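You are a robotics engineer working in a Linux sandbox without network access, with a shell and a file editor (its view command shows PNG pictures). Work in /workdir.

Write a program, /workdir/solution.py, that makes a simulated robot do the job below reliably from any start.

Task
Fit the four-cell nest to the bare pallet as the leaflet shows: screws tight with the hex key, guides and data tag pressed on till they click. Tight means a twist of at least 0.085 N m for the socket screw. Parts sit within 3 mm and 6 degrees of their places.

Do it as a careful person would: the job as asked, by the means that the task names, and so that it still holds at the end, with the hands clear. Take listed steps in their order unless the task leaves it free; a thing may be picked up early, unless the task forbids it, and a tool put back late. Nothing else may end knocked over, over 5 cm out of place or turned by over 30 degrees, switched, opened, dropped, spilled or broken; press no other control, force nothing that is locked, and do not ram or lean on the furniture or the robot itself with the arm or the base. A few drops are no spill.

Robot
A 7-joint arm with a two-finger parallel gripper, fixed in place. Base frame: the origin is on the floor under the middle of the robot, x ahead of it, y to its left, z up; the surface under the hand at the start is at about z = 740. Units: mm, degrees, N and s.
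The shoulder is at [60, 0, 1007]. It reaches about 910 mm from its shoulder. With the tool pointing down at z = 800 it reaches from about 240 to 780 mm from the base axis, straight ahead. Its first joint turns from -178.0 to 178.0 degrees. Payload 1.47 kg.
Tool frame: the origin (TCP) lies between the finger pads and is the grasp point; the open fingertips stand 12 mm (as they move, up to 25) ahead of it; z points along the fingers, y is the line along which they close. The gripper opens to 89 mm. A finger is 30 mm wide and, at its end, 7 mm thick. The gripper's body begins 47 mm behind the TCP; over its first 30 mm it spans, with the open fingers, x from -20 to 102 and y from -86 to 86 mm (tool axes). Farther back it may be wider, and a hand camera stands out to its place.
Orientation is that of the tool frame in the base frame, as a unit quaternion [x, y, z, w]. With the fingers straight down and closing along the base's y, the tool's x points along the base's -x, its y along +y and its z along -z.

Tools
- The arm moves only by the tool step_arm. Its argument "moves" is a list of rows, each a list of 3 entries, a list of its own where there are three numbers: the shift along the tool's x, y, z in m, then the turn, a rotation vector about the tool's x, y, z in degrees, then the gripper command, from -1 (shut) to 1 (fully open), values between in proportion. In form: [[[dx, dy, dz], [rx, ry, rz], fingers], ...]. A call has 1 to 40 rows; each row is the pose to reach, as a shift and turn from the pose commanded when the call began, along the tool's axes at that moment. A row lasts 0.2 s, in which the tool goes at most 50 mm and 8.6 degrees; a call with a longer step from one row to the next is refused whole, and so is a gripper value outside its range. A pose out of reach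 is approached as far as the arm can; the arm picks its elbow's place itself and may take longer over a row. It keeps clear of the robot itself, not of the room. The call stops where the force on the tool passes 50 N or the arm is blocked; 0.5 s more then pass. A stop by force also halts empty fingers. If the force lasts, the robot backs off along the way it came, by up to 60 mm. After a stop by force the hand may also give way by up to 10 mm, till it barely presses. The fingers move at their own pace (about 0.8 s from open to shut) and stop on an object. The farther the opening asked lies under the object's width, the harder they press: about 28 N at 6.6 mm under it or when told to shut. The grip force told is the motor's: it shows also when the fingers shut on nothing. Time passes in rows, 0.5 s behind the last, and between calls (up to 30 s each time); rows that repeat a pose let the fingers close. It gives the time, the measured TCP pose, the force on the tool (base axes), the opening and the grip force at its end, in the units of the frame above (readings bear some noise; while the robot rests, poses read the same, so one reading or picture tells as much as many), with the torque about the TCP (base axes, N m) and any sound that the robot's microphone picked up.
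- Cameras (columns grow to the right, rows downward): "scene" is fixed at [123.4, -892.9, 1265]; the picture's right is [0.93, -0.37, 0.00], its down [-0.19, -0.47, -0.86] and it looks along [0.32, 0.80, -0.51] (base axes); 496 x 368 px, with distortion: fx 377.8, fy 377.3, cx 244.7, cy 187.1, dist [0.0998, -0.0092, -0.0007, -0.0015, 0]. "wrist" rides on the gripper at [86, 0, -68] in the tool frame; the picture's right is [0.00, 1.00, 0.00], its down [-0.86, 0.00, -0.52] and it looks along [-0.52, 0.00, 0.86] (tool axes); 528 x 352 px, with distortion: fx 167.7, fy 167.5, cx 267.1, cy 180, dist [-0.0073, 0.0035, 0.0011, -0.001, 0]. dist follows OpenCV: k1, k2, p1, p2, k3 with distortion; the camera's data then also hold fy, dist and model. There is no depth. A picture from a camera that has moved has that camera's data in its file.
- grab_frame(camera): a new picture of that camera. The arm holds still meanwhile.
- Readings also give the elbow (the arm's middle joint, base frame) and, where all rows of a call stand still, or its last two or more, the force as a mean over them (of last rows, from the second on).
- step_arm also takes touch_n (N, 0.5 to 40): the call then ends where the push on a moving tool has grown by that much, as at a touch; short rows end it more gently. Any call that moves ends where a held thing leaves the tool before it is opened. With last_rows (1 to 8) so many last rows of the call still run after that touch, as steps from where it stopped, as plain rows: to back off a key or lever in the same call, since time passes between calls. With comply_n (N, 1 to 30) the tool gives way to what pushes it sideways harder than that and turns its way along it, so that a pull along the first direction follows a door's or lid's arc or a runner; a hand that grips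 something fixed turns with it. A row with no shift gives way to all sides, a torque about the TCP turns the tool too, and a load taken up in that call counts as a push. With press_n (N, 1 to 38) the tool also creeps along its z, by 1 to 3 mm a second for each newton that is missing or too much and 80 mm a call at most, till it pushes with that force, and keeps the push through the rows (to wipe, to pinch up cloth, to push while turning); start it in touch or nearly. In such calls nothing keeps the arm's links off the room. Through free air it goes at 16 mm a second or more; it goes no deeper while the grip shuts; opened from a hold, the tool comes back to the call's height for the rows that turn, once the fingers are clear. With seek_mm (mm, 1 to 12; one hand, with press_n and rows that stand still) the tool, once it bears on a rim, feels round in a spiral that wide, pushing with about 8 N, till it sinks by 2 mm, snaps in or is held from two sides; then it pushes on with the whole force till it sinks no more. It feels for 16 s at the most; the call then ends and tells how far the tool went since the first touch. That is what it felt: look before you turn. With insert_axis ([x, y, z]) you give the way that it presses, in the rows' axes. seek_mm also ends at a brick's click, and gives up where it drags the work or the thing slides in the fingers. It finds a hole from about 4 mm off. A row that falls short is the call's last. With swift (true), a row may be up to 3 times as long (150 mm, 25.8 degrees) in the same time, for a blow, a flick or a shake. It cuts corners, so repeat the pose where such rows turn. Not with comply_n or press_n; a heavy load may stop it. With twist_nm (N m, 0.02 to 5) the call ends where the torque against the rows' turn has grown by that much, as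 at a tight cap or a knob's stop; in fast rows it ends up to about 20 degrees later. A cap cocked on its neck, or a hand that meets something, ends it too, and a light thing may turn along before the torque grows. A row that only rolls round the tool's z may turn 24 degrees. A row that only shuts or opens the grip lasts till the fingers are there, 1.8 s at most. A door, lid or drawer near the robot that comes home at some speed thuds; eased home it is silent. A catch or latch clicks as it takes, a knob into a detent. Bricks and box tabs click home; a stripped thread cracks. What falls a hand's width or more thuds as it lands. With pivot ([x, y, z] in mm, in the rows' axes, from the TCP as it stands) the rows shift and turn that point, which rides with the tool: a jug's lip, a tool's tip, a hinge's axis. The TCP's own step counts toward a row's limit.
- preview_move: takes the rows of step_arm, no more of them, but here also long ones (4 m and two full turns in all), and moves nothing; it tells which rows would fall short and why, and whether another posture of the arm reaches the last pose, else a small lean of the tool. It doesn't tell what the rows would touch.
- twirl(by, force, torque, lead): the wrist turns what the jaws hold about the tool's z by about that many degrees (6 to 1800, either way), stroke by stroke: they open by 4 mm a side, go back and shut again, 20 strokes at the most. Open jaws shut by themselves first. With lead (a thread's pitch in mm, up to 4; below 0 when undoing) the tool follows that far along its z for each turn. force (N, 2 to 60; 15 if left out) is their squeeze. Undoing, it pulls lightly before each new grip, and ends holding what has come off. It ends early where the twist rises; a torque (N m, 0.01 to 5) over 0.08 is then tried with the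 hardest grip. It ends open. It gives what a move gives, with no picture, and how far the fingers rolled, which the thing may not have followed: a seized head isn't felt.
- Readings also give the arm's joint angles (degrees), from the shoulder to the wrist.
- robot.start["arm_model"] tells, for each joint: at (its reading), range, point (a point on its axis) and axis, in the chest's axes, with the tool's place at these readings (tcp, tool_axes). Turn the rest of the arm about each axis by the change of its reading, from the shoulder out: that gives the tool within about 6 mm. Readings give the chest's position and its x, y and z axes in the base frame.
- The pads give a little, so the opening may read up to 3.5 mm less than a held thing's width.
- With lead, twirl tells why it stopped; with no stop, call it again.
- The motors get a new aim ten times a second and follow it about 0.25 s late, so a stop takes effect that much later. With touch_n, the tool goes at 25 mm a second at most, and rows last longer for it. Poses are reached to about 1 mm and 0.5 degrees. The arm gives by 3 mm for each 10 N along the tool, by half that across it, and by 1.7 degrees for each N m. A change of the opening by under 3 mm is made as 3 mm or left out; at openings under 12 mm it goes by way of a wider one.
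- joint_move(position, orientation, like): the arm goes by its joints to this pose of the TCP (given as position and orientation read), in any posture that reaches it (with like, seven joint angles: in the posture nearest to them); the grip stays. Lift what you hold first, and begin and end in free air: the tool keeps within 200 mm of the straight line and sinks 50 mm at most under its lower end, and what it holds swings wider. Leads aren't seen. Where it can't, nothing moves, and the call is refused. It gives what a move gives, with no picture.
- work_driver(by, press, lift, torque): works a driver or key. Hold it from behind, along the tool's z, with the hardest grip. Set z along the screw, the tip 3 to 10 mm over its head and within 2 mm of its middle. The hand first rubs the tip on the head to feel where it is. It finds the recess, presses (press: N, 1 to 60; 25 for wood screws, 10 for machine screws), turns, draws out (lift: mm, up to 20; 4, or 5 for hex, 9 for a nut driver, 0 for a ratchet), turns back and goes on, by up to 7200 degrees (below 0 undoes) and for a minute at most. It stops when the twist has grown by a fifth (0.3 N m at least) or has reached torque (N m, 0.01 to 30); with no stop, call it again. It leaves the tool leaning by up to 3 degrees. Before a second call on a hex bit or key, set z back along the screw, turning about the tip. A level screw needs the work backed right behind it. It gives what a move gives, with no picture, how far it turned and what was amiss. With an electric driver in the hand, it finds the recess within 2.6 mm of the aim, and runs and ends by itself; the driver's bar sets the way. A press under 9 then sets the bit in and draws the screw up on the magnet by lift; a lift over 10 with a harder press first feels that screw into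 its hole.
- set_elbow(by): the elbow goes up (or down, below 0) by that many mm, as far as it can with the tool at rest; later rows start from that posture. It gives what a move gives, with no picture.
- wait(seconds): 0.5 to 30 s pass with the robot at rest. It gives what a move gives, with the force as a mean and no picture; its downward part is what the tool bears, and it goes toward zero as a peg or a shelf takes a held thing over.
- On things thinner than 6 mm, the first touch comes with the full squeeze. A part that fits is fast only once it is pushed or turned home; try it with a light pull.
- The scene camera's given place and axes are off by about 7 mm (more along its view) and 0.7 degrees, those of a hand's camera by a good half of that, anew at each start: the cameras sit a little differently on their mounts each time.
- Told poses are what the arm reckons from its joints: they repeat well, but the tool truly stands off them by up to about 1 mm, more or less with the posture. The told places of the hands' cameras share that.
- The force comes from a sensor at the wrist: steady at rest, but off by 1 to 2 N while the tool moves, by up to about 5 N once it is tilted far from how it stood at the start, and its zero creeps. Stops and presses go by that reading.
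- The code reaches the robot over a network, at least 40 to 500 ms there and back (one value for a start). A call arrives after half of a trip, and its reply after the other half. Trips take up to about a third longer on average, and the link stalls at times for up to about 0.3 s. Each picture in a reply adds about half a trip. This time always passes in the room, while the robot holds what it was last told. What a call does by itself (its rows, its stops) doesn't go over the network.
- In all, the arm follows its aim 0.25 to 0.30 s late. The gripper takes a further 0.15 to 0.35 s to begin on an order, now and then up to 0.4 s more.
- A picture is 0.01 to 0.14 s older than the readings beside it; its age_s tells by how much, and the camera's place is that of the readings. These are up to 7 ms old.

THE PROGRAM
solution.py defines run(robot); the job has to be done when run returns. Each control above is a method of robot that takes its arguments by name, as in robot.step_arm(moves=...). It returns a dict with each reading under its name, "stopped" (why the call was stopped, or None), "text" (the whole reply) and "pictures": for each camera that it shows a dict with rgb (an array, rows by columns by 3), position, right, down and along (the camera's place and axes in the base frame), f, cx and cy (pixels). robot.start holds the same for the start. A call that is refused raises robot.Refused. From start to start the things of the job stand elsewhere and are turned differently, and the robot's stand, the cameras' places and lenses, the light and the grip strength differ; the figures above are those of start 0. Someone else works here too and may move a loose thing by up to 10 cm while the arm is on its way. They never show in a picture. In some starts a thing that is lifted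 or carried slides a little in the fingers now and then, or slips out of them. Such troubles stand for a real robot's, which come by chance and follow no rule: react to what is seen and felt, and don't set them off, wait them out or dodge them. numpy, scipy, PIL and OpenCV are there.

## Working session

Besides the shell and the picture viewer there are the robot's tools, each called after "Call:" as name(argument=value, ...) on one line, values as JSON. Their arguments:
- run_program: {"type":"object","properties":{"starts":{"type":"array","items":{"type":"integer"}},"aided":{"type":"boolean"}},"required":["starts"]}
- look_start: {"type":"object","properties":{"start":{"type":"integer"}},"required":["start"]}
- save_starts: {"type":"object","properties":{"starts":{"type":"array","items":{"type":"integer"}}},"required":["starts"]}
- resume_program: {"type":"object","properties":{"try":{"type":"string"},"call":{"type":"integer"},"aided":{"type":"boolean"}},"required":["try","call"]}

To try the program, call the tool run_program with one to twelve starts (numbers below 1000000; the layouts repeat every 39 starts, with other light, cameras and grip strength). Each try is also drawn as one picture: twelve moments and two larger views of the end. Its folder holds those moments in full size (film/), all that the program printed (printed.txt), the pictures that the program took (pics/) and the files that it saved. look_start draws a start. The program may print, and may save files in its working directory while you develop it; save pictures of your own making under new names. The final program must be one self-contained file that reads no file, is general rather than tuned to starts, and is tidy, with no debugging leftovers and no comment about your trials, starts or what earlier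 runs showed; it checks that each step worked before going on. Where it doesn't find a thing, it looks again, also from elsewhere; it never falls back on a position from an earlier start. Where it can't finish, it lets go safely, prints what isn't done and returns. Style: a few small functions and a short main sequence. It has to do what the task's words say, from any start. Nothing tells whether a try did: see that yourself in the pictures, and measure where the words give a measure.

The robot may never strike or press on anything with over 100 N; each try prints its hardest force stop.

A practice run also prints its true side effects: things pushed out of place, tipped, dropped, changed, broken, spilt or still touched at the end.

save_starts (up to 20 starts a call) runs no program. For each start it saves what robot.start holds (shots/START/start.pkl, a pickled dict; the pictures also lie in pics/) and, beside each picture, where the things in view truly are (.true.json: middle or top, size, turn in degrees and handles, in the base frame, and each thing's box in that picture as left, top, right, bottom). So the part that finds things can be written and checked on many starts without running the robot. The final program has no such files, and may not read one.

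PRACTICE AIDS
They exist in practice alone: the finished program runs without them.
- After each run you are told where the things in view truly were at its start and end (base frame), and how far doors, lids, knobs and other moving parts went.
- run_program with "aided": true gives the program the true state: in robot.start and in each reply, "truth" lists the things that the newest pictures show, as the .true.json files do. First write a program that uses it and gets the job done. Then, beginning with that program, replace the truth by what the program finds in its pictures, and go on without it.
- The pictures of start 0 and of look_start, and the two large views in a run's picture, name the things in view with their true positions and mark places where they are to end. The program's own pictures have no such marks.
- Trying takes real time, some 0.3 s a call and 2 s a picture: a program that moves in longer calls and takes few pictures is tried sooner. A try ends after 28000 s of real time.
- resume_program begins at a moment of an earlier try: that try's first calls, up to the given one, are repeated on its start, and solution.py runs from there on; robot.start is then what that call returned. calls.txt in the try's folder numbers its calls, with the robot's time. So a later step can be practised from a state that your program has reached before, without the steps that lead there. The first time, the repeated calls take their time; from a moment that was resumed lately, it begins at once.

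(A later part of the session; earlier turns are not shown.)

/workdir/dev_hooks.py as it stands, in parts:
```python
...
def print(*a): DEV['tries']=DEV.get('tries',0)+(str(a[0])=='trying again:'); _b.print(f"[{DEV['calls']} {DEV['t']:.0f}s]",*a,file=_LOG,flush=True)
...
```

```bash
cd /workdir; cat src/f_arm.py src/i_stock.py
```

```text
# ---------------------------------------------------------------- moving the arm

GIVE = 0.3      # mm by which the arm gives to each newton along the tool
DETOURS = [apply(turn(Z * side), (aside, 0, up)) for up in (50, 110, 180, 260)
           for aside, side in [(0, 0)] + [(up * 0.7, side) for side in range(0, 360, 60)]]


class Dropped(Trouble):
    """The held thing has left the fingers."""


class Refused(Trouble):
    """The robot would not make a move."""


class Arm:
    """The robot, moved by poses in the base frame."""

    def __init__(self, robot):
        self.robot = robot
        self.model = Kinematics(robot.start)
        self.clicks = 0
        self.take(robot.start)
        self.aim = self.tool
        self.opening = FULL_OPENING
        self.load = None        # the held part, with its pose in the tool's frame
        self.held_width = 0.0
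        self.mount = inverse(self.tool) @ View(robot.start['pictures']['wrist'], self.width, self.tool).told
        self.correction = np.eye(4)

    def take(self, reply):
        self.tool = pose(reply['position'], Rotation.from_quat(reply['orientation']).as_matrix())
        self.joints = np.array(reply['joint angles'], float)
        self.width = reply['width']
        self.force = np.array(reply['wrist_force'], float)
        self.twist = reply['moment'][2]
        self.clicks += any(line.startswith('heard') and ('snap' in line or 'click' in line) for line in reply['text'].split('\n'))
        return reply['stopped']

    def call(self, control, **arguments):
        """Run one of the robot's controls; returns why it stopped, or None."""
        try:
            stopped = self.take(getattr(self.robot, control)(**arguments))
        except self.robot.Refused as refusal:
            raise Refused(f'{control} was refused: {refusal}') from None
        if stopped:
            self.aim = self.tool
        if self.load is not None and (self.width < 1.5 or 'left the tool' in str(stopped)):
            self.load = None
            raise Dropped('it slipped out of the fingers')
        return stopped

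    def row(self, goal):
        return [(apply(inverse(self.aim), goal[:3, 3]) / 1000).tolist(), rotation_between(self.aim, goal).tolist(),
                float(np.clip(2 * self.opening / FULL_OPENING - 1, -1, 1))]

    def rows(self, goals, stride):
        rows, last = [], self.aim
        for goal in goals:
            spin = rotation_between(last, goal)
            count = int(max(distance(goal[:3, 3], last[:3, 3]) / stride, np.linalg.norm(spin) / 8)) + 1
            for part in np.arange(1, count + 1) / count:
                place = last[:3, 3] + part * (goal[:3, 3] - last[:3, 3])
                rows.append(self.row(pose(place, (last @ turn(spin * part))[:3, :3])))
            last = goal
        return rows

    def move(self, *goals, stride=40.0, touch=None):
        """Go through the goals on straight lines. Returns False where it stopped at a touch."""
        rows = self.rows(goals, stride)
        self.aim = goals[-1]
        stopped = self.call('step_arm', moves=rows, **({'touch_n': touch} if touch else {}))
        if stopped and 'as much as was asked' not in stopped:
            raise Trouble(f'the arm stopped: {stopped}')
        return not stopped

    def away(self, tool, height):
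        """The pose from which the hand comes down to the tool pose, and to which it leaves it."""
        return backed(tool, height) if self.load is None else raised(tool, height)

    def rise(self, height, stride=40.0):
        self.move(self.away(self.aim, height), stride=stride)

    def grip(self, opening):
        self.opening = opening
        self.call('step_arm', moves=[self.row(self.aim)])

    def press(self, force, seconds=1.0, **options):
        self.rub([self.aim] * round(seconds * 5), force, **options)

    def rub(self, tools, force, **options):
        """Go through the tool poses, one a row, while pushing straight down with a force; below zero it pulls."""
        stopped = self.call('step_arm', moves=[self.row(tool) for tool in tools], press_n=abs(force),
                            insert_axis=(-np.sign(force) * Z @ self.aim[:3, :3]).tolist(), **options)
        if stopped or 'seek_mm' in options:
            self.aim = self.tool
        else:
            self.aim = raised(tools[-1], self.tool[2, 3] - GIVE * force - tools[-1][2, 3])
        return stopped

    def look(self):
        picture = self.robot.grab_frame(camera='wrist')['pictures']['wrist']
        return View(picture, self.width, self.tool).locate(self.mount, self.correction)

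    def body(self, *openings):
        """The hand and its load; with openings, the room that the fingers take while they move between those."""
        openings = openings or [self.width]
        hand = hand_boxes(min(openings), max(openings))
        return hand if self.load is None else hand + self.load.boxes()

    def clearance(self, q, obstacles, *openings):
        """How far hand, load and wrist keep from the obstacles in each posture."""
        return np.minimum(self.body(*openings).at(self.model.forward(q)[0]).gap(obstacles),
                          self.model.wrist_boxes(q).gap(obstacles))

    def free_above(self, tool, joints, obstacles, opening):
        """How far above the tool pose the hand has room to swing and to take the opening, and the posture there."""
        heights = np.arange(0, 121, 10.0)
        q, strain = self.model.solve([self.away(tool, height) for height in heights], joints)
        q[0], strain[0] = joints, 0
        passing = self.clearance(q, obstacles, opening)
        open_way = np.logical_and.accumulate(np.isfinite(strain) & (passing > min(passing[0], 2) - 1))
        room = self.clearance(q, obstacles, self.width, opening)
        i = np.where(open_way, np.minimum(room, 12) - heights / 100, -np.inf).argmax()
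        return heights[i], q[i]

    def route(self, joints, obstacles):
        """Postures that lead to the given one, round the obstacles."""
        ends = np.array([self.joints, joints])
        margin = min(16.0, self.clearance(ends, obstacles).min() - 3)

        def is_clear(a, b):
            return self.clearance(np.linspace(a, b, int(np.abs(b - a).max() / 3) + 4), obstacles).min() >= margin

        if is_clear(*ends):
            return [joints]
        detours = []
        for end, tool in zip(ends, self.model.forward(ends)[0]):
            q, strain = self.model.solve([pose(shift) @ tool for shift in DETOURS], end)
            detours.append([(0, end)] + [(np.linalg.norm(shift) + 40 * cost, stop) for shift, stop, cost
                                         in zip(DETOURS, q, strain) if np.isfinite(cost) and is_clear(end, stop)])
        for (first, a), (second, b) in sorted(itertools.product(*detours), key=lambda way: way[0][0] + way[1][0])[:300]:
            if is_clear(a, b):
                return [stop for length, stop in ((first, a), (second, b)) if length] + [joints]
        raise Trouble('there is no clear way')

    def swing(self, joints, goal=None):
        """Go by the joints, in halves where the tool would swing far out or sink."""
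        tools = self.model.forward(np.linspace(self.joints, joints, 13))[0]
        places = tools[:, :3, 3]
        if (distance(places, np.linspace(places[0], places[-1], 13)).max() > 120
                or places[:, 2].min() < places[[0, -1], 2].min() - 30):
            self.swing((self.joints + joints) / 2)
            return self.swing(joints, goal)
        self.aim = tools[-1] if goal is None else goal
        try:
            stopped = self.call('joint_move', position=self.aim[:3, 3].tolist(), like=joints.tolist(),
                                orientation=Rotation.from_matrix(self.aim[:3, :3]).as_quat().tolist())
        except Refused:
            goal, self.aim = self.aim, self.tool
            if np.abs(joints - self.joints).max() < 20:
                return self.move(goal)
            self.swing((self.joints + joints) / 2)
            return self.swing(joints, goal)
        if stopped:
            raise Trouble(f'the arm stopped: {stopped}')

    def travel(self, goal, obstacles, joints=None, opening=None):
        """Go to the goal round the obstacles. The fingers take the opening before the last stretch."""
        if joints is None:
            (joints,), (strain,) = self.model.solve(goal)
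            if not np.isfinite(strain):
                raise Trouble('the pose is out of reach')
        arrival, joints = self.free_above(goal, joints, obstacles, self.width if opening is None else opening)
        if self.clearance(joints[None], obstacles, self.width, self.width if opening is None else opening)[0] < -1:
            raise Trouble('there is no room for the hand')
        departure, _ = self.free_above(self.aim, self.joints, obstacles, self.width)
        if departure > 0:
            self.rise(departure, stride=20)
        *over, _ = self.route(joints, obstacles)
        for stop in over:
            self.swing(stop)
        self.swing(joints, self.away(goal, arrival))
        if opening is not None:
            self.grip(opening)
        if arrival > 0:
            self.move(goal, stride=20)


# ---------------------------------------------------------------- keeping track of the parts

COUNTS = {RAIL: 2, KEY: 1, GUIDE: 2, TAG: 1, PEG: 1, POST: 4, SCREW: 4}
WHOLE_BENCH = (-620, 620, -260, 380)


class Stock(Station):
    """The station with the parts that lie about and those that are fitted."""

    def __init__(self, arm):
        super().__init__(arm)
        self.loose, self.fitted = [], []
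        self.gone = []          # parts that were not there at a closer look
        self.failures = []

    def supports(self):
        return sum((part.boxes() for part in self.fitted if part.kind is RAIL), super().supports())

    def scene(self, *without):
        parts = [part for part in self.loose + self.fitted if part not in without]
        boxes = [part.boxes() for part in parts if part.kind is not RAIL or part in self.loose]
        if self.missing(KEY) and (self.arm.load is None or self.arm.load.kind is not KEY):
            boxes.append(KEY.boxes.at(self.rack @ KEY_STAND).grown(3))
        return Scene(self.supports(), sum(boxes, self.surroundings()), self.failures)

    def obstacles(self, *without):
        scene = self.scene(*without)
        return scene.supports + scene.others

    def blockers(self, without=None):
        """What can hide a part from the camera."""
        boxes = [part.boxes().grown(0.5) for part in self.loose + self.fitted if part is not without]
        return sum(boxes, super().supports() + PALLET_PINS.at(self.pallet) + LEAFLET_BOXES.at(self.leaflet))

    def site(self, without=None):
        patterns = [(self.pallet, PALLET_DOTS), (self.rack, RACK_DOTS), (self.rack, np.array([(0, 0, 40)]))]
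        patterns += [(part.pose, RAIL_DOTS) for part in self.fitted if part.kind is RAIL]
        return Site(self.supports(), self.blockers(without), np.vstack([apply(frame, dots[:, :3]) for frame, dots in patterns]))

    def set_up(self):
        """Find the fixed things, calibrate the camera on them, and find the parts."""
        self.rack = self.leaflet = None
        self.search_pallet()
        self.feel_pallet()
        unknown = self.supports() + self.surroundings() + Boxes.of((230, 600, -200, 200, -30, 85)).at(self.pallet)
        views = self.views_from(CALIBRATION_VIEWS, unknown)
        self.calibrate(views)
        views += self.views_from(SURVEY_VIEWS, unknown)
        self.search_rack(views)
        self.calibrate(views)
        self.search_leaflet(views)
        self.search(views, WHOLE_BENCH)
        return True

    def missing(self, kind):
        return COUNTS[kind] - sum(part.kind is kind for part in self.loose + self.fitted)

    def find(self, kind, views, limits):
        """Parts of a kind that are not known yet. What is seen where a close look found nothing counts for less."""
        if kind is RAIL:
            known = [part for part in self.loose + self.fitted if part.kind is RAIL]
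            rails = find_rails(known, views, self.bench_top + np.array([0, PALLET_HEIGHT]), self.blockers())
            if rails:
                return rails
        if kind is KEY:
            key = self.fit_near(Part(KEY, self.rack @ KEY_STAND), views)
            if key.match > 0.45:
                return [key]
        gone = [part.place for part in self.gone if part.kind is kind]
        parts = find_coloured(kind, self.missing(kind) + len(gone[:3]), views, self.ground(*limits), self.site())
        for part in parts:
            part.match -= 0.15 * sum(distance(part.place, place) < 20 for place in gone)
        return sorted([part for part in parts if part.match > 0.45], key=lambda part: -part.match)[:self.missing(kind)]

    def search(self, views, limits):
        for kind in COUNTS:
            if views and self.missing(kind) > 0:
                self.loose += self.find(kind, views, limits)

    def limits_round(self, place, reach):
        (x0, x1, y0, y1), (x, y, _) = WHOLE_BENCH, apply(inverse(self.pallet), place)
        x, y = np.clip(x, x0, x1), np.clip(y, y0, y1)
        return max(x - reach, x0), min(x + reach, x1), max(y - reach, y0), min(y + reach, y1)

    def fit_near(self, part, views):
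        """The part as the views show it close to its pose. The key can lean and spin in a hole."""
        blockers = self.blockers(part)
        views = best_views(views, part.kind, part.pose, blockers)
        if part.is_upright_rail():
            return fit_rail(part.pose, views, blockers)
        if part.is_standing_key():
            in_hole = yielding(turns=(X, Y, Z), lever=-34 * part.pose[:3, 2])
            fits = [fit_outline(KEY, part.pose @ turn(Z * spin), views, blockers, in_hole) for spin in range(-75, 76, 25)]
            return max(fits, key=lambda key: key.match - np.linalg.norm(rotation_between(key.pose, part.pose)) / 200)
        return fit_outline(part.kind, part.pose, views, blockers, RESTING, (4, 3, 2, 1.5))

    def measure(self, part, views):
        """Bring the part's pose up to date; returns False where it is no longer there."""
        if part.is_upright_rail() or part.is_standing_key():
            found = [self.fit_near(part, views)]
        else:
            site, ground = self.site(part), self.ground(*self.limits_round(part.place, part.kind.size / 2 + 20))
            found = [settle(part.kind, [part.pose], views, site)]
            found[0].match -= 0.03
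            found += find_coloured(part.kind, 1, views, ground, site)
        best = max(found, key=lambda other: other.match)
        if best.match > 0.45:
            part.pose, part.match = best.pose, best.match
        return best.match > 0.45

    def look_round(self, place, blockers):
        """Look closely at a place, and bring what is known of the parts there up to date."""
        views = self.close_views(place, self.obstacles(), blockers)
        for part in sorted(self.loose, key=lambda part: distance(part.place, place)):
            in_view = all(view.shows(part.place[None], self.blockers(part))[0] for view in views)
            away = distance(part.place, place)
            if away < 1 or in_view and away < 100 + part.kind.size / 2:
                if not self.measure(part, views) and (away < 1 or part.kind is not KEY):
                    self.loose.remove(part)
                    self.gone.append(part)
        self.search(views, self.limits_round(place, 220))

    def inspect(self, part):
        """The part as it lies now; where it has gone, the nearest of its kind is looked at."""
        for _ in range(3):
            self.look_round(part.place, self.blockers(part))
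            if part in self.loose:
                return part
            place, others = part.place, [other for other in self.loose if other.kind is part.kind]
            part = min(others, key=lambda other: distance(other.place, place), default=None)
            if part is None or distance(part.place, place) > 150:
                self.look_for_missing(place)
                break
        raise Trouble('it is no longer where it was seen')

    def look_for_missing(self, first_place, kind=None):
        """Look round a place; for a kind, go on over the whole bench till a part of it is found."""
        wanted = list(COUNTS) if kind is None else [kind]
        before = sum(map(self.missing, wanted))
        x, y, _ = apply(inverse(self.pallet), first_place)
        near = [((x + dx, y + dy, 230), (x + dx / 2, y + dy / 2)) for dx, dy in ((-80, -80), (80, -80), (0, 60))]
        rounds = [near] if kind is None else [near, NOOK_VIEWS, SURVEY_VIEWS, FURTHER_VIEWS]
        for viewpoints in rounds:
            if sum(map(self.missing, wanted)) == before > 0:
                self.search(self.views_from(viewpoints, self.obstacles()), WHOLE_BENCH)
```

```bash
cd /workdir; cat off.py vw.py t21.py lg.sh sm.sh dev_trace.py exp_full.py dev_hooks.py build.sh
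```

```text
# offline job from a saved state
from vw import *
KINDS={k.name:k for k in COUNTS}
def offline(run,state,view=None):
    S=pickle.load(open(f'runs/{run}/{state}.pkl','rb'))
    arm=Arm.__new__(Arm); arm.model=Kinematics(S['start']); arm.mount=S['mount']; arm.correction=S['correction']; arm.load=None; arm.opening=arm.width=S['opening']
    if view is not None:
        d=pickle.load(open(f'runs/{run}/view{view:03d}.pkl','rb')); arm.joints=d['joints']; arm.tool=arm.aim=d['read_tool']; arm.width=d['opening']
    st=Job(arm); st.pallet,st.rack,st.leaflet=S['pallet'],S['rack'],S['leaflet']
    st.loose=[Part(KINDS[n],T,m) for n,T,m in S['loose']]; st.fitted=[Part(KINDS[n],T,m) for n,T,m in S['fitted']]
    return st
def uv(st,p): return apply(inverse(st.pallet),p).round()
def tl(T): return round(np.degrees(np.arctan2(-T[2,0],-T[2,2])))
def view(run,i): return load_view(f'runs/{run}/view{i:03d}.pkl')
import sys
from lib import *
def sheet(ims,cols,name='v/a.png',scale=1):
    ims=[np.asarray(i,np.float32) for i in ims]
    while len(ims)%cols: ims.append(ims[0]*0)
    M=np.vstack([np.hstack(ims[i:i+cols]) for i in range(0,len(ims),cols)])
    if scale!=1: M=cv2.resize(M,None,fx=scale,fy=scale,interpolation=cv2.INTER_CUBIC if scale>1 else cv2.INTER_AREA)
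    save(name,M)
if __name__=='__main__':
    P=sorted(glob.glob(sys.argv[1]+'/view*.pkl'))
    idx=eval(sys.argv[2]) if len(sys.argv)>2 else range(len(P))
    ims=[]
    for i in idx:
        im=load_view(P[i]).rgb.copy(); cv2.putText(im,str(i%len(P)),(4,16),0,0.55,(255,0,0),2); ims.append(im)
    sheet(ims,int(sys.argv[3]) if len(sys.argv)>3 else 3,scale=float(sys.argv[4]) if len(sys.argv)>4 else 1)
def draw_boxes(v,B,k=2,col=(255,0,0)):
    im=cv2.resize(v.rgb,None,fx=k,fy=k,interpolation=cv2.INTER_CUBIC)
    for T,h in zip(B.poses,B.halves):
        C=[(-1,-1),(1,-1),(1,1),(-1,1),(-1,-1)]
        for z in (1,):
            for a,b in zip(C,C[1:]):
                P=apply(T,np.linspace(np.r_[a,z]*h,np.r_[b,z]*h,30))
                for p in v.project(P): cv2.circle(im,tuple(np.int32((p+.5)*k)),1,col,-1)
    return im
from off import *
st=offline('037_start31','state146',48); m=st.arm.model
p=[p for p in st.loose if p.kind is SCREW][0]
V=[view('037_start31',i) for i in (47,48)]
print(st.measure(p,V),uv(st,p.place),p.match,(inverse(st.pallet)@p.pose)[:3,2],uv(st,apply(p.pose,(0,0,17))),uv(st,apply(p.pose,(0,0,-17))))
pickle.dump(p.pose,open('s31.pkl','wb'))
print([(q.kind.name,uv(st,q.place)) for q in st.loose])
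sc=st.scene(p)
for side in np.arange(0,360,22.5):
    way=turn(Z*(heading(st.pallet[:3,0])+side))[:3,0]
    print(side,push_worth(m,p,way,sc,[]).round(0))
way=unit(p.pose[:3,2]*[1,1,0]); print('shank',push_worth(m,p,way,sc,[]).round(0))
print(plan_push(m,p,heading(st.pallet[:3,0]),sc,[]))
#!/bin/bash
# lg.sh run -> short log
grep -v -E "near |felt |pressed|rub |inhand|hold |width |is_tight|step_arm.*(snap|torque grew)|key tip|way in True|MOVED hex" runs/$1/log.txt | sed -E 's/ +/ /g; s/true-est//; s/\. / /g; s/\.\]/]/g' | cut -c1-${2:-170}
#!/bin/bash
# summary of the troubles in each run of a batch
for d in $(ls -d runs/$1_start* | sort -V); do echo "## $d $(tail -1 $d/log.txt | cut -c1-90)"; grep -h "trying again\|while \|SHOVE\|CLEAR\|MOVED [lb]\|WATCHDOG\|viewpoint\|FAKE\|MISSING {'" $d/log.txt | sed 's/set up .*MISSING/MISSING/; s/trying again: //' | cut -c1-110 | awk '{k=$0; sub(/^\[[^]]*\]/,"",k); if(k==p){n++}else{if(n>0)print "      x" n+1; n=0; print "  " $0}; p=k} END{if(n>0)print "      x" n+1}' | head -${2:-12}; done

def uv(st,p): return apply(inverse(st.pallet),p).round()
def tl(T): return round(np.degrees(np.arctan2(-T[2,0],-T[2,2])))
def wrap(cls,name,before=None,after=None):
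    f=getattr(cls,name)
    def g(self,*a,**k):
        if before: before(self,*a,**k)
        r=f(self,*a,**k)
        if after: after(self,r,*a,**k)
        return r
    g.__name__=name; setattr(cls,name,g)
def _snap(s,r,step,slot=None):
    if slot is None: return
    DEV.pop('drive',None); dump_state(s,s.arm.robot,f"state{DEV['calls']}.pkl"); vs_truth(slot.kind,slot.pose,'DONE')
wrap(Job,'persist',lambda s,step,slot=None:print('===',step.__name__,*(() if slot is None else (slot.kind.name,uv(s,slot.pose[:3,3])))),_snap)
wrap(Job,'set_up',None,lambda s,r:(dump_state(s,s.arm.robot,'state.pkl'),print('set up',[(p.kind.name[-5:],uv(s,p.place).tolist(),round(p.match,2)) for p in s.loose],'MISSING',{k.name:s.missing(k) for k in COUNTS if s.missing(k)})))
wrap(Job,'take',lambda s,p,pl:print('take',p.kind.name,uv(s,p.place),'m%.2f'%p.match,'cost %.1f'%pl.cost,'w',pl.width,pl.opening,'tilts',tl(pl.start@pl.hold),tl(pl.goal@pl.hold),'to',uv(s,pl.goal[:3,3]),'view',DEV['views']),lambda s,r,p,pl:print('   width',s.arm.width))
wrap(Job,'shove',lambda s,p,pu:print('SHOVE',p.kind.name,uv(s,p.place),uv(s,pu.end[:3,3])-uv(s,pu.start[:3,3]),pu.on_top,pu.opening,tl(pu.start)))
wrap(Job,'clear_away',lambda s,p:print('CLEAR',p.kind.name,uv(s,p.place)))
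wrap(Job,'look_for_missing',lambda s,*a:print('LOOK FOR',{k.name:s.missing(k) for k in COUNTS if s.missing(k)},'view',DEV['views']),lambda s,r,*a:print('   still missing',{k.name:s.missing(k) for k in COUNTS if s.missing(k)}))
wrap(Job,'fit_near',None,lambda s,r,p,V,*a:print('    near',V[0].index,(r.place-p.place).round(1),'m%.2f'%r.match))
wrap(Job,'feel_down',None,lambda s,r,*a:print('    felt',r if r is None else round(r,1)))
wrap(Arm,'press',lambda s,*a,**k:DEV.update(p0=s.tool[:3,3].copy()),lambda s,r,*a,**k:print('    pressed',a,k,(s.tool[:3,3]-DEV['p0']).round(1),s.force))
def _hold(st):
    arm=st.arm; DEV['load0']=arm.load.pose.copy()
    if arm.load.kind is KEY: return
    v=arm.look(); T=v.tool@arm.load.pose; vs_truth(arm.load.kind,T,'hold',v.tool)
    v.hand=v.hand.grown(-1.5)
    f=fit_rail(T,[v],st.blockers()) if arm.load.kind is RAIL else fit_outline(arm.load.kind,T,[v],st.blockers(),FREE*20,(3,2,1.5))
    print('    inhand fit',v.index,((f.place-T[:3,3])@v.tool[:3,:3]).round(1),rotation_between(T,f.pose).round(1),round(f.match,2),'tilt',tl(v.tool))
    pickle.dump(dict(kind=arm.load.kind.name,load=arm.load.pose,pick=st.taken_by.start@st.taken_by.hold),open(f'hold{v.index:03d}.pkl','wb'))
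def _held(st,r):
    arm=st.arm
    if arm.load.kind is KEY and 'drive' not in DEV: print('    key tip in tool',apply(arm.load.pose,KEY_TIP).round(1)); vs_truth(KEY,arm.tool@arm.load.pose,'hold',arm.tool)
wrap(Job,'check_hold',_hold,_held)
wrap(Job,'find_way_in',None,lambda s,r:print('    way in',r))
wrap(Job,'put_back',lambda s:s.arm.load is not None and (print('PUT BACK'),DEV.pop('drive',0)))

def _rub(s,r,tools,force,**k):
    if s.load is not None and s.load.kind is KEY and 'drive' in DEV: print('    rub',len(tools),force,'e',apply(s.load.pose,KEY_TIP).round(1),'hover',DEV['hov'],'aim',(apply(tools[0]@s.load.pose,KEY_TIP)-DEV['drive']).round(1),'end',(apply(s.tool@s.load.pose,KEY_TIP)-DEV['drive']).round(1),s.force,s.twist,bool(r))
wrap(Arm,'rub',lambda s,*a,**k:s.load is not None and DEV.update(hov=(apply(s.tool@s.load.pose,KEY_TIP)-DEV.get('drive',0)).round(1)),_rub)
wrap(Job,'tighten',lambda s,p:DEV.update(drive0=apply(p.pose,(0,0,17))))
wrap(Job,'key_tip',lambda s:DEV.update(drive=DEV['drive0']))
wrap(Job,'is_tight',None,lambda s,r,t,f:print('    is_tight',r,'eased to',s.arm.twist,'free',f))
_run=run
def run(robot):
    try: _run(Spy(robot))
    except Watchdog: pass
# ================= DEV HOOKS
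import pickle, time as _time, builtins as _b, sys as _sys
np.set_printoptions(precision=2,suppress=True,linewidth=220)
_LOG=open('log.txt','w'); DEV={'views':0,'truth':{},'t':0.0,'calls':0}
class Watchdog(BaseException): pass
def print(*a): DEV['tries']=DEV.get('tries',0)+(str(a[0])=='trying again:'); _b.print(f"[{DEV['calls']} {DEV['t']:.0f}s]",*a,file=_LOG,flush=True)
_STD=('time_s','position','orientation','wrist_force','moment','width','grasp_force','joint angles','elbow','chest position','chest axes',"joints allow a turn about the tool's z of",'mean force','stops so far')
class Spy:
    def __init__(s,robot): s.r=robot; s.start=robot.start; s.Refused=robot.Refused; s.note(robot.start)
    def note(s,r):
        if 'time_s' in r: DEV['t']=r['time_s']
        if r.get('truth'):
            DEV['last_truth']=r['truth']
            for t in r['truth']:
                if t['name'] in('leaflet','hex key','bare pallet'):
                    o=DEV.get('T'+t['name']); DEV['T'+t['name']]=t
                    if o and t['name']!='hex key' and distance(o['centre'],t['centre'])>1.1 or o and t['name']=='hex key' and t['centre'][2]<798 and (distance(o['centre'],t['centre'])>2.5 or abs(o['yaw']-t['yaw'])>4): print('    MOVED',t['name'],o['centre'],o['yaw'],'->',t['centre'],t['yaw'],t['tilt'])
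            for t in r['truth']: DEV['truth'][(t['name'],tuple(t['centre']))]=t
    def __getattr__(s,n):
        f=getattr(s.r,n)
        def g(**k):
            r=f(**k); s.note(r); DEV['calls']+=1
            if DEV['t']>DEV.get('limit',2900) or DEV.get('tries',0)>DEV.get('maxtries',14): print('WATCHDOG'); raise Watchdog
            if n not in('grab_frame',):
                extra=[x.split('; the commanded')[0].replace('the force on the tool changed by as much as was asked','touch') for x in r['text'].split('\n') if x.split(':')[0] not in _STD and x!='every row is in reach']
                extra=[x for x in extra if not x.endswith(': touch')]
                if extra or DEV.get('verbose'): print('    ',n,{a:b for a,b in k.items() if a in('touch_n','press_n','seek_mm','by','torque')},r.get('position'),'F',r.get('wrist_force'),'w',r.get('width'),extra)
            return r
        return g
_look=Arm.look
def _dev_look(self):
    v=_look(self); v.index=DEV['views']; DEV['views']+=1
    pickle.dump(dict(rgb=v.rgb.astype(np.uint8),told=v.told,focal=v.focal,centre=v.centre,distortion=v.distortion,opening=v.opening,mount=self.mount,correction=self.correction,read_tool=self.tool,truth=DEV.get('last_truth'),call=DEV['calls'],joints=self.joints),open(f'view{v.index:03d}.pkl','wb'))
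    return v
Arm.look=_dev_look
KINDS={k.name:k for k in COUNTS}
def dump_state(st,robot,name):
    arm=st.arm; P=lambda L:[(p.kind.name,p.pose,p.match) for p in L]
    pickle.dump(dict(pallet=st.pallet,rack=st.rack,leaflet=st.leaflet,mount=arm.mount,correction=arm.correction,first=0,loose=P(st.loose),fitted=P(st.fitted),calls=DEV['calls'],opening=arm.opening,truth=list(DEV['truth'].values()),start={k:v for k,v in robot.start.items() if k!='pictures'}),open(name,'wb'))
def restore(robot,path,cls):
    S=pickle.load(open(path,'rb')); now=robot.start
    pic=dict(rgb=np.zeros((4,4,3)),right=X,down=Y,along=Z,position=X,f=1,cx=1,cy=1)
    robot.start={**S['start'],**{k:v for k,v in now.items() if k!='pictures'},'pictures':{'wrist':pic},'arm_model':S['start']['arm_model']}
    arm=Arm(robot); arm.mount=S['mount']; arm.correction=S['correction']; arm.opening=S['opening']; st=cls(arm)
    st.pallet,st.rack,st.leaflet=S['pallet'],S['rack'],S['leaflet']
    st.loose=[Part(KINDS[n],T,m) for n,T,m in S['loose']]; st.fitted=[Part(KINDS[n],T,m) for n,T,m in S['fitted']]
    DEV['calls']=S['calls']
    return st
TNAME={'rail':'nest rail','screw':'socket screw'}
def vs_truth(kind,T,tag='',tool=None):
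    TT=[t for t in DEV.get('last_truth',[]) if t['name']==TNAME.get(kind.name,kind.name)]
    if not TT: return
    t=min(TT,key=lambda t:distance(t['centre'],T[:3,3]))
    print('   ',tag,kind.name,'true-est',t['centre']-T[:3,3],'tilt',t['tilt'],round(angle_between(T[:3,2],Z),1),'yaw',t['yaw'],round(heading(T[:3,0]),1),'' if tool is None else ('in tool',((t['centre']-T[:3,3])@tool[:3,:3]).round(1)))
#!/bin/bash
# build.sh [exp file]  -> dev build ; build.sh final -> clean build
cd /workdir
if [ "$1" = final ]; then cat src/[a-z]_*.py > solution.py
else cat src/[a-z]_*.py dev_hooks.py $@ > solution.py; fi
python3 -m py_compile solution.py && wc -l solution.py
```

```bash
cd /workdir; ./lg.sh 038_start12 200 | sed -n 1,45p; grep -A6 "SHOVE" runs/038_start12/log.txt | head -40; ls runs/038_start12 | head -30
```

```text
[0 0s] === set_up
[31 54s] set up [('rail', [-413.0, -23.0, -19.0], np.float64(1.0)), ('rail', [-276.0, 111.0, -19.0], np.float64(1.0)), ('x key', [390.0, 30.0, 26.0], np.float64(0.89)), ('guide', [74.0, -177.0, -21.0]
[31 54s] === advance rail [-0 45 11]
[35 75s] take rail [-413 -23 -19] m1.00 cost 0.8 w 28 43 tilts 0 0 to [-0 45 11] view 15
[53 105s] DONE rail  [ 0.88 0.24 -0.14] tilt 0 0.0 yaw -45.0 -44.9 
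[53 105s] === advance rail [ -0 -45 11]
[58 117s] take rail [-276 111 -19] m1.00 cost 1.1 w 28 43 tilts -8 -7 to [ -0 -45 11] view 20
[72 158s] step_arm {'press_n': 10, 'seek_mm': 4} [344.7, 358.3, 797.4] F [13.4, -3.6, 7.3] w 28.1 ['the tool went since the first touch: [-1.2, 0.5, -1.3]']
[76 163s] DONE rail  [ 0.41 -0.01 -0.14] tilt 0 0.0 yaw 135.0 -44.9 
[76 163s] === advance screw [108 45 16]
[81 175s] take screw [ 324 -180 -26] m0.92 cost 2.6 w 10 25 tilts 48 -38 to [108 45 27] view 25
[101 209s] DONE screw  [ 0.38 -0.53 -0.14] tilt 0 0.0 yaw -119.0 -44.9 
[101 209s] === advance screw [-108 45 16]
[106 221s] take screw [ 192 -181 -26] m0.87 cost 3.6 w 10 25 tilts 33 -53 to [-108 45 31] view 30
[126 254s] DONE screw  [ 0.38 0 -0.14] tilt 0 0.0 yaw -102.0 -44.9 
[126 254s] === advance screw [108 -45 16]
[132 266s] take screw [ 264 -197 -26] m0.90 cost 5.5 w 10 25 tilts 18 -68 to [108 -45 31] view 35
[151 296s] DONE screw  [-0.1 0.22 -0.14] tilt 0 0.0 yaw -47.0 -44.9 
[151 296s] === advance screw [-108 -45 16]
[157 307s] SHOVE screw [235 -45 -26] [ 8 -26 0] True 0 0
[168 336s] SHOVE screw [235 -46 -26] [ 8 -25 0] True 0 0
[180 367s] SHOVE screw [235 -46 -26] [ 8 -25 0] True 0 0
[192 398s] SHOVE screw [235 -46 -26] [ 8 -26 0] True 0 0
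[204 429s] SHOVE screw [235 -46 -26] [ 8 -26 0] True 0 0
[216 460s] SHOVE screw [235 -46 -26] [ 9 -31 0] True 0 0
[228 491s] SHOVE screw [235 -46 -26] [ 8 -25 0] True 0 0
[240 522s] SHOVE screw [235 -46 -26] [ 8 -26 0] True 0 0
[252 553s] SHOVE screw [235 -46 -26] [ 8 -26 0] True 0 0
[264 584s] SHOVE screw [235 -46 -26] [ 8 -26 0] True 0 0
[276 614s] SHOVE screw [235 -46 -26] [ 8 -26 0] True 0 0
[288 645s] SHOVE screw [235 -49 -26] [ 8 -25 0] True 0 0
[300 676s] SHOVE screw [235 -49 -26] [ 8 -25 0] True 0 0
[312 706s] SHOVE screw [235 -49 -26] [ 8 -26 0] True 0 0
[324 738s] SHOVE screw [236 -53 -26] [ 8 -26 0] True 0 0
[336 768s] SHOVE screw [235 -53 -26] [ 8 -26 0] True 0 0
[347 797s] SHOVE screw [235 -54 -26] [ 8 -25 0] True 0 0
[359 828s] SHOVE screw [236 -54 -26] [ 8 -26 0] True 0 0
[371 858s] SHOVE screw [236 -53 -26] [ 8 -26 0] True 0 0
[383 889s] SHOVE screw [235 -53 -26] [ 8 -26 0] True 0 0
[394 918s] SHOVE screw [235 -53 -26] [ 8 -26 0] True 0 0
[405 947s] SHOVE screw [235 -53 -26] [ 8 -26 0] True 0 0
[416 976s] SHOVE screw [236 -53 -26] [ 8 -26 0] True 0 0
[428 1007s] SHOVE screw [235 -53 -26] [ 8 -26 0] True 0 0
[439 1036s] SHOVE screw [235 -53 -26] [ 8 -26 0] True 0 0
[451 1067s] SHOVE screw [235 -53 -26] [ 8 -26 0] True 0 0
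[157 307s] SHOVE screw [235. -45. -26.] [  8. -26.   0.] True 0 0
[161 324s]     felt None
[168 336s] SHOVE screw [235. -46. -26.] [  8. -25.   0.] True 0 0
[173 355s]     felt None
[180 367s] SHOVE screw [235. -46. -26.] [  8. -25.   0.] True 0 0
[185 386s]     felt None
[192 398s] SHOVE screw [235. -46. -26.] [  8. -26.   0.] True 0 0
[197 417s]     felt None
[204 429s] SHOVE screw [235. -46. -26.] [  8. -26.   0.] True 0 0
[209 448s]     felt None
[216 460s] SHOVE screw [235. -46. -26.] [  9. -31.   0.] True 0 0
[221 479s]     felt None
[228 491s] SHOVE screw [235. -46. -26.] [  8. -25.   0.] True 0 0
[233 510s]     felt None
[240 522s] SHOVE screw [235. -46. -26.] [  8. -26.   0.] True 0 0
[245 541s]     felt None
[252 553s] SHOVE screw [235. -46. -26.] [  8. -26.   0.] True 0 0
[257 572s]     felt None
[264 584s] SHOVE screw [235. -46. -26.] [  8. -26.   0.] True 0 0
[269 602s]     felt None
[276 614s] SHOVE screw [235. -46. -26.] [  8. -26.   0.] True 0 0
[281 633s]     felt -4.3
[288 645s] SHOVE screw [235. -49. -26.] [  8. -25.   0.] True 0 0
[293 664s]     felt None
[300 676s] SHOVE screw [235. -49. -26.] [  8. -25.   0.] True 0 0
[305 694s]     felt None
[312 706s] SHOVE screw [235. -49. -26.] [  8. -26.   0.] True 0 0
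[317 726s]     felt -4.4
[324 738s] SHOVE screw [236. -53. -26.] [  8. -26.   0.] True 0 0
[329 756s]     felt None
[336 768s] SHOVE screw [235. -53. -26.] [  8. -26.   0.] True 0 0
[340 785s]     felt None
[347 797s] SHOVE screw [235. -54. -26.] [  8. -25.   0.] True 0 0
[352 816s]     felt None
[359 828s] SHOVE screw [236. -54. -26.] [  8. -26.   0.] True 0 0
[364 846s]     felt None
[371 858s] SHOVE screw [236. -53. -26.] [  8. -26.   0.] True 0 0
[376 877s]     felt None
[383 889s] SHOVE screw [235. -53. -26.] [  8. -26.   0.] True 0 0
[387 906s]     felt None
calls.txt
film
film.png
hold016.pkl
hold021.pkl
hold026.pkl
hold031.pkl
hold036.pkl
log.txt
pics
printed.txt
solution.py
state.pkl
state101.pkl
state126.pkl
state151.pkl
state53.pkl
state76.pkl
view000.pkl
view001.pkl
view002.pkl
view003.pkl
view004.pkl
view005.pkl
view006.pkl
view007.pkl
view008.pkl
view009.pkl
view010.pkl
view011.pkl
```

```bash
cd /workdir; grep -A6 "SHOVE" runs/038_start31/log.txt | head -30; echo; grep -A8 "SHOVE" runs/038_start21/log.txt | head -50; echo; ./lg.sh 038_start33 200 | tail -40
```

```text
[151 268s] SHOVE screw [257. -22. -23.] [-17.  54.   0.] True 0 0
[155 292s]     felt -1.7
[162 306s] SHOVE screw [236. -17. -25.] [ 7. 39.  0.] True 0 0
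[166 325s]     felt None
[173 338s] SHOVE screw [236. -17. -26.] [ 7. 39.  0.] True 0 0
[177 357s]     felt None
[184 370s] SHOVE screw [236. -17. -26.] [ 7. 39.  0.] True 0 0
[188 388s]     felt None
[195 401s] SHOVE screw [236. -17. -26.] [ 7. 39.  0.] True 0 0
[199 420s]     felt None
[206 432s] SHOVE screw [236. -17. -26.] [ 7. 39.  0.] True 0 0
[210 450s]     felt None
[217 463s] SHOVE screw [236. -17. -26.] [ 7. 39.  0.] True 0 0
[221 482s]     felt None
[228 494s] SHOVE screw [236. -17. -26.] [ 7. 39.  0.] True 0 0
[232 513s]     felt None
[239 526s] SHOVE screw [236. -17. -26.] [ 7. 39.  0.] True 0 0
[243 544s]     felt None
[250 556s] SHOVE screw [236. -17. -26.] [ 7. 39.  0.] True 0 0
[254 575s]     felt None
[261 588s] SHOVE screw [236. -17. -26.] [ 7. 39.  0.] True 0 0
[265 606s]     felt None
[272 618s] SHOVE screw [236. -17. -26.] [ 7. 39.  0.] True 0 0
[276 637s]     felt None
[283 650s] SHOVE screw [236. -17. -26.] [ 7. 39.  0.] True 0 0
[287 668s]     felt None
[294 680s] SHOVE screw [236. -17. -26.] [ 7. 38.  0.] True 0 0
[298 699s]     felt None
[305 711s] SHOVE screw [236. -17. -26.] [ 7. 38.  0.] True 0 0
[309 729s]     felt None

[191 340s] SHOVE screw [366.  11. -22.] [  3. -39.   0.] True 0 -55
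[198 378s]     felt 0.1
[207 393s] SHOVE screw [364.  10. -22.] [  2. -39.   0.] True 0 -55
[213 424s]     felt -0.1
[222 439s] SHOVE screw [367.   6. -21.] [  0. -33.   0.] True 0 -40
[228 470s]     felt -2.8
[236 483s] SHOVE screw [363.   4. -22.] [  5. -33.   0.] True 0 -40
[242 512s]     felt -1.2
[251 526s] SHOVE screw [369.   0. -22.] [  0. -27.   0.] True 0 -40
[256 556s]     felt -0.6
[263 567s] SHOVE screw [369.  -1. -21.] [  2. -27.   0.] True 0 -40
[268 596s]     felt -2.5
[276 609s] SHOVE screw [366.  -2. -22.] [  1. -27.   0.] True 0 -40
[281 636s]     felt -1.2
[289 650s] SHOVE screw [366.  -2. -22.] [  5. -27.   0.] True 0 -40
[294 679s]     felt -1.4
[302 692s] SHOVE screw [365.  -3. -22.] [  4. -27.   0.] True 0 -40
[307 719s]     felt -1.3
[315 732s] SHOVE screw [366.  -4. -22.] [  5. -27.   0.] True 0 -40
[320 759s]     felt -1.3
[328 772s] SHOVE screw [364.  -5. -21.] [  7. -26.   0.] True 0 -40
[333 798s]     felt -2.5
[341 810s] SHOVE screw [363.  -4. -22.] [  4. -26.   0.] True 0 -40
[346 837s]     felt -1.3
[354 850s] SHOVE screw [361.  -4. -22.] [  4. -27.   0.] True 0 -40
[359 876s]     felt -1.4
[367 888s] SHOVE screw [361.  -5. -21.] [  4. -27.   0.] True 0 -40
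[372 916s]     felt -2.4
[380 929s] SHOVE screw [357.  -6. -22.] [  7. -75.   0.] True 0 -25
[385 960s]     felt -1.4
[393 976s] SHOVE screw [357.  -6. -21.] [  4. -75.   0.] True 0 -25
[399 1008s]     felt -2.3
[407 1024s] SHOVE screw [359.  -7. -22.] [  4. -50.   0.] True 0 -25
[413 1056s]     felt -1.6
[421 1070s] SHOVE screw [358.  -7. -21.] [  0. -39.   0.] True 0 -25
[427 1102s]     felt -1.7
[435 1116s] SHOVE screw [358.  -8. -22.] [ -1. -39.   0.] True 0 0
[440 1149s]     felt -0.8
[448 1164s] SHOVE screw [358. -10. -22.] [ -1. -39.   0.] True 0 0
[453 1196s]     felt -1.0
[461 1211s] SHOVE screw [358. -13. -22.] [ -1. -39.   0.] True 0 -25
[465 1241s]     felt -1.7
[472 1253s] SHOVE screw [360. -23. -22.] [ 6. 56.  0.] True 50 -56
[477 1281s]     felt -0.9
[486 1297s]     near 90 [ 0.6  0.3 -0. ] m0.82
[486 1297s] SHOVE screw [357. -16. -22.] [  7. -74.   0.] True 0 -25
[491 1325s]     felt -0.8
[498 1340s] SHOVE screw [359. -15. -22.] [  1. -39.   0.] True 0 0
[503 1369s]     felt -0.8
[511 1384s] SHOVE screw [358. -21. -22.] [ -1. -33.   0.] True 0 0

[548 1102s] DONE side guide  [ 0.44 1.5 -0.24] tilt 0 0.0 yaw -45.0 -45.1 
[548 1102s] === advance side guide [ -0 -86 20]
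[553 1109s] take side guide [ 91 -162 -21] m0.77 cost 1.1 w 64 79 tilts 8 8 to [150 -85 9] view 112
[570 1138s] take side guide [150 -84 9] m0.85 cost 3.9 w 64 79 tilts -45 45 to [ -0 -86 20] view 115
[586 1170s] step_arm {'press_n': 10, 'seek_mm': 4} [270.8, 348.4, 797.6] F [0.5, -0.5, 3.6] w 64.1 ['the tool went since the first touch: [-2.1, -0.8, -10.7]', 'stopped in row 5: it sank and bears aga
[600 1192s] DONE side guide  [-1.46 0.23 -0.24] tilt 0 0.0 yaw 135.0 -45.1 
[600 1192s] === advance stop post [71 45 26]
[604 1208s] take stop post [ 374 -154 -14] m0.80 cost 0.7 w 16 31 tilts 0 0 to [71 45 26] view 120
[618 1246s] step_arm {'press_n': 10, 'seek_mm': 4} [428.0, 403.9, 818.1] F [-4.0, -11.6, 13.7] w 16.1 ['the tool went since the first touch: [0.5, 1.0, 0.0]']
[622 1251s] DONE stop post  [-0 1.37 -0.24] tilt 0 0.0 yaw -164.0 -45.1 
[622 1251s] === advance stop post [-71 45 26]
[627 1266s] take stop post [ 343 -213 -14] m0.83 cost 0.9 w 16 31 tilts 0 0 to [-71 45 26] view 125
[646 1296s] DONE stop post  [-0.75 0.81 -0.24] tilt 0 0.0 yaw -4.0 -45.1 
[646 1296s] === advance stop post [ 71 -45 26]
[651 1309s] take stop post [ 238 -149 -14] m0.80 cost 0.8 w 16 31 tilts 0 0 to [ 71 -45 26] view 130
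[665 1335s] step_arm {'press_n': 10, 'seek_mm': 4} [363.4, 337.7, 819.1] F [0.6, 0.3, 2.5] w 15.6 ['the tool went since the first touch: [-0.2, -1.8, 0.1]', 'stopped in row 5: it sank and bears again,
[669 1339s] DONE stop post  [-0.27 -0.08 -0.24] tilt 0 0.0 yaw -119.0 -45.1 
[669 1339s] === advance stop post [-71 -45 26]
[675 1348s] take stop post [ 202 -153 -14] m0.82 cost 0.9 w 16 31 tilts 7 7 to [-71 -45 26] view 135
[691 1378s] step_arm {'press_n': 10, 'seek_mm': 4} [264.2, 440.0, 820.1] F [0.2, 0.1, 2.2] w 15.6 ['the tool went since the first touch: [-0.4, -1.7, 0.1]', 'stopped in row 5: it sank and bears again,
[695 1382s] DONE stop post  [-0.01 0.35 -0.24] tilt 0 0.0 yaw 148.0 -45.1 
[695 1382s] === advance coding peg [180 -40 7]
[700 1391s] SHOVE coding peg [371 -22 -16] [75 0 0] False 0 25
[714 1433s] LOOK FOR {'coding peg': 1} view 142
[720 1438s] still missing {}
[720 1438s] trying again: it is no longer where it was seen
[725 1445s] trying again: there is no way to take the coding peg
[732 1482s] trying again: there is no way to take the coding peg
[738 1517s] trying again: there is no way to take the coding peg
[744 1552s] trying again: there is no way to take the coding peg
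[750 1586s] trying again: there is no way to take the coding peg
[756 1623s] trying again: there is no way to take the coding peg
[762 1659s] trying again: there is no way to take the coding peg
[768 1681s] trying again: there is no way to take the coding peg
[774 1716s] trying again: there is no way to take the coding peg
[780 1751s] trying again: there is no way to take the coding peg
[786 1785s] trying again: there is no way to take the coding peg
[792 1810s] trying again: there is no way to take the coding peg
[798 1843s] trying again: there is no way to take the coding peg
[799 1874s] WATCHDOG
```

```bash
cd /workdir; cat > t30.py <<'E'
from off import *
ims=[]
for run,idx in (('038_start12',(38,39,40,41)),('038_start31',(38,39,40,41,42,43)),):
    P=sorted(glob.glob(f'runs/{run}/view*.pkl'))
    for i in range(len(P)):
        d=pickle.load(open(P[i],'rb'))
        print(run,i,d['call'],end='; ')
    print()
E
python3 t30.py | cut -c1-1500
```

```text
038_start12 0 1; 038_start12 1 8; 038_start12 2 10; 038_start12 3 13; 038_start12 4 15; 038_start12 5 17; 038_start12 6 19; 038_start12 7 21; 038_start12 8 23; 038_start12 9 25; 038_start12 10 27; 038_start12 11 29; 038_start12 12 31; 038_start12 13 33; 038_start12 14 35; 038_start12 15 38; 038_start12 16 44; 038_start12 17 53; 038_start12 18 56; 038_start12 19 58; 038_start12 20 61; 038_start12 21 67; 038_start12 22 76; 038_start12 23 79; 038_start12 24 81; 038_start12 25 85; 038_start12 26 94; 038_start12 27 101; 038_start12 28 104; 038_start12 29 106; 038_start12 30 109; 038_start12 31 119; 038_start12 32 126; 038_start12 33 129; 038_start12 34 132; 038_start12 35 136; 038_start12 36 144; 038_start12 37 151; 038_start12 38 155; 038_start12 39 157; 038_start12 40 166; 038_start12 41 168; 038_start12 42 178; 038_start12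 43 180; 038_start12 44 190; 038_start12 45 192; 038_start12 46 202; 038_start12 47 204; 038_start12 48 214; 038_start12 49 216; 038_start12 50 226; 038_start12 51 228; 038_start12 52 238; 038_start12 53 240; 038_start12 54 250; 038_start12 55 252; 038_start12 56 262; 038_start12 57 264; 038_start12 58 274; 038_start12 59 276; 038_start12 60 286; 038_start12 61 288; 038_start12 62 298; 038_start12 63 300; 038_start12 64 310; 038_start12 65 312; 038_start12 66 322; 038_start12 67 324; 038_start12 68 334; 038_start12 69 336; 038_start12 70 345; 038_start12 71 347; 038_start12 72 357; 038_start12 73 359; 038_start12 74 369; 038_start12 75 371; 038_start12 76 381;
038_start31 0 1; 038_start31 1 8; 038_start31 2 10; 038_start31 3 12; 038_start31 4 14; 038_start31 5 16; 038_start31 6 18; 038_start31 7 20; 038_start31 8 22; 038_start31 9 24; 038_start31 10 26; 038_start31 11 28; 038_start31 12 30; 038_start31 13 32; 038_start31 14 34; 038_start31 15 37; 038_start31 16 44; 038_start31 17 52; 038_start31 18 54; 038_start31 19 56; 038_start31 20 59; 038_start31 21 65; 038_start31 22 73; 038_start31 23 76; 038_start31 24 79; 038_start31 25 82; 038_start31 26 90; 038_start31 27 97; 038_start31 28 99; 038_start31 29 101; 038_start31 30 105; 038_start31 31 114; 038_start31 32 121; 038_start31 33 124; 038_start31 34 126; 038_start31 35 129; 038_start31 36 138; 038_start31 37 145; 038_start31 38 149; 038_start31 39 151; 038_start31 40 160; 038_start31 41 162; 038_start31 42 171; 038_start31 43 173; 038_start31 44 182; 038_start31 45 184; 038_start31 46 193; 038_start31 47 195; 038_start31 48 204; 038_start31 49 206; 038_start31 50 215; 038_start31 51 217; 038_start31 52 226; 038_start31 53 228; 038_start31 54 237; 038_start31 55 239; 038_start31 56 248; 038_start31 57 250; 038_start31 58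 259; 038_start31 59 261; 038_start31 60 270; 038_start31 61 272; 038_start31 62 281; 038_start31 63 283; 038_start31 64 292; 038_start31 65 294; 038_start31 66 303; 038_start31 67 305; 038_start31 68 314; 038_start31 69 316; 038_start31 70 325; 038_start31 71 327; 038_start31 72 336; 038_start31 73 338; 038_start31 74 347; 038_start31 75 349; 038_start31 76 358; 0
```

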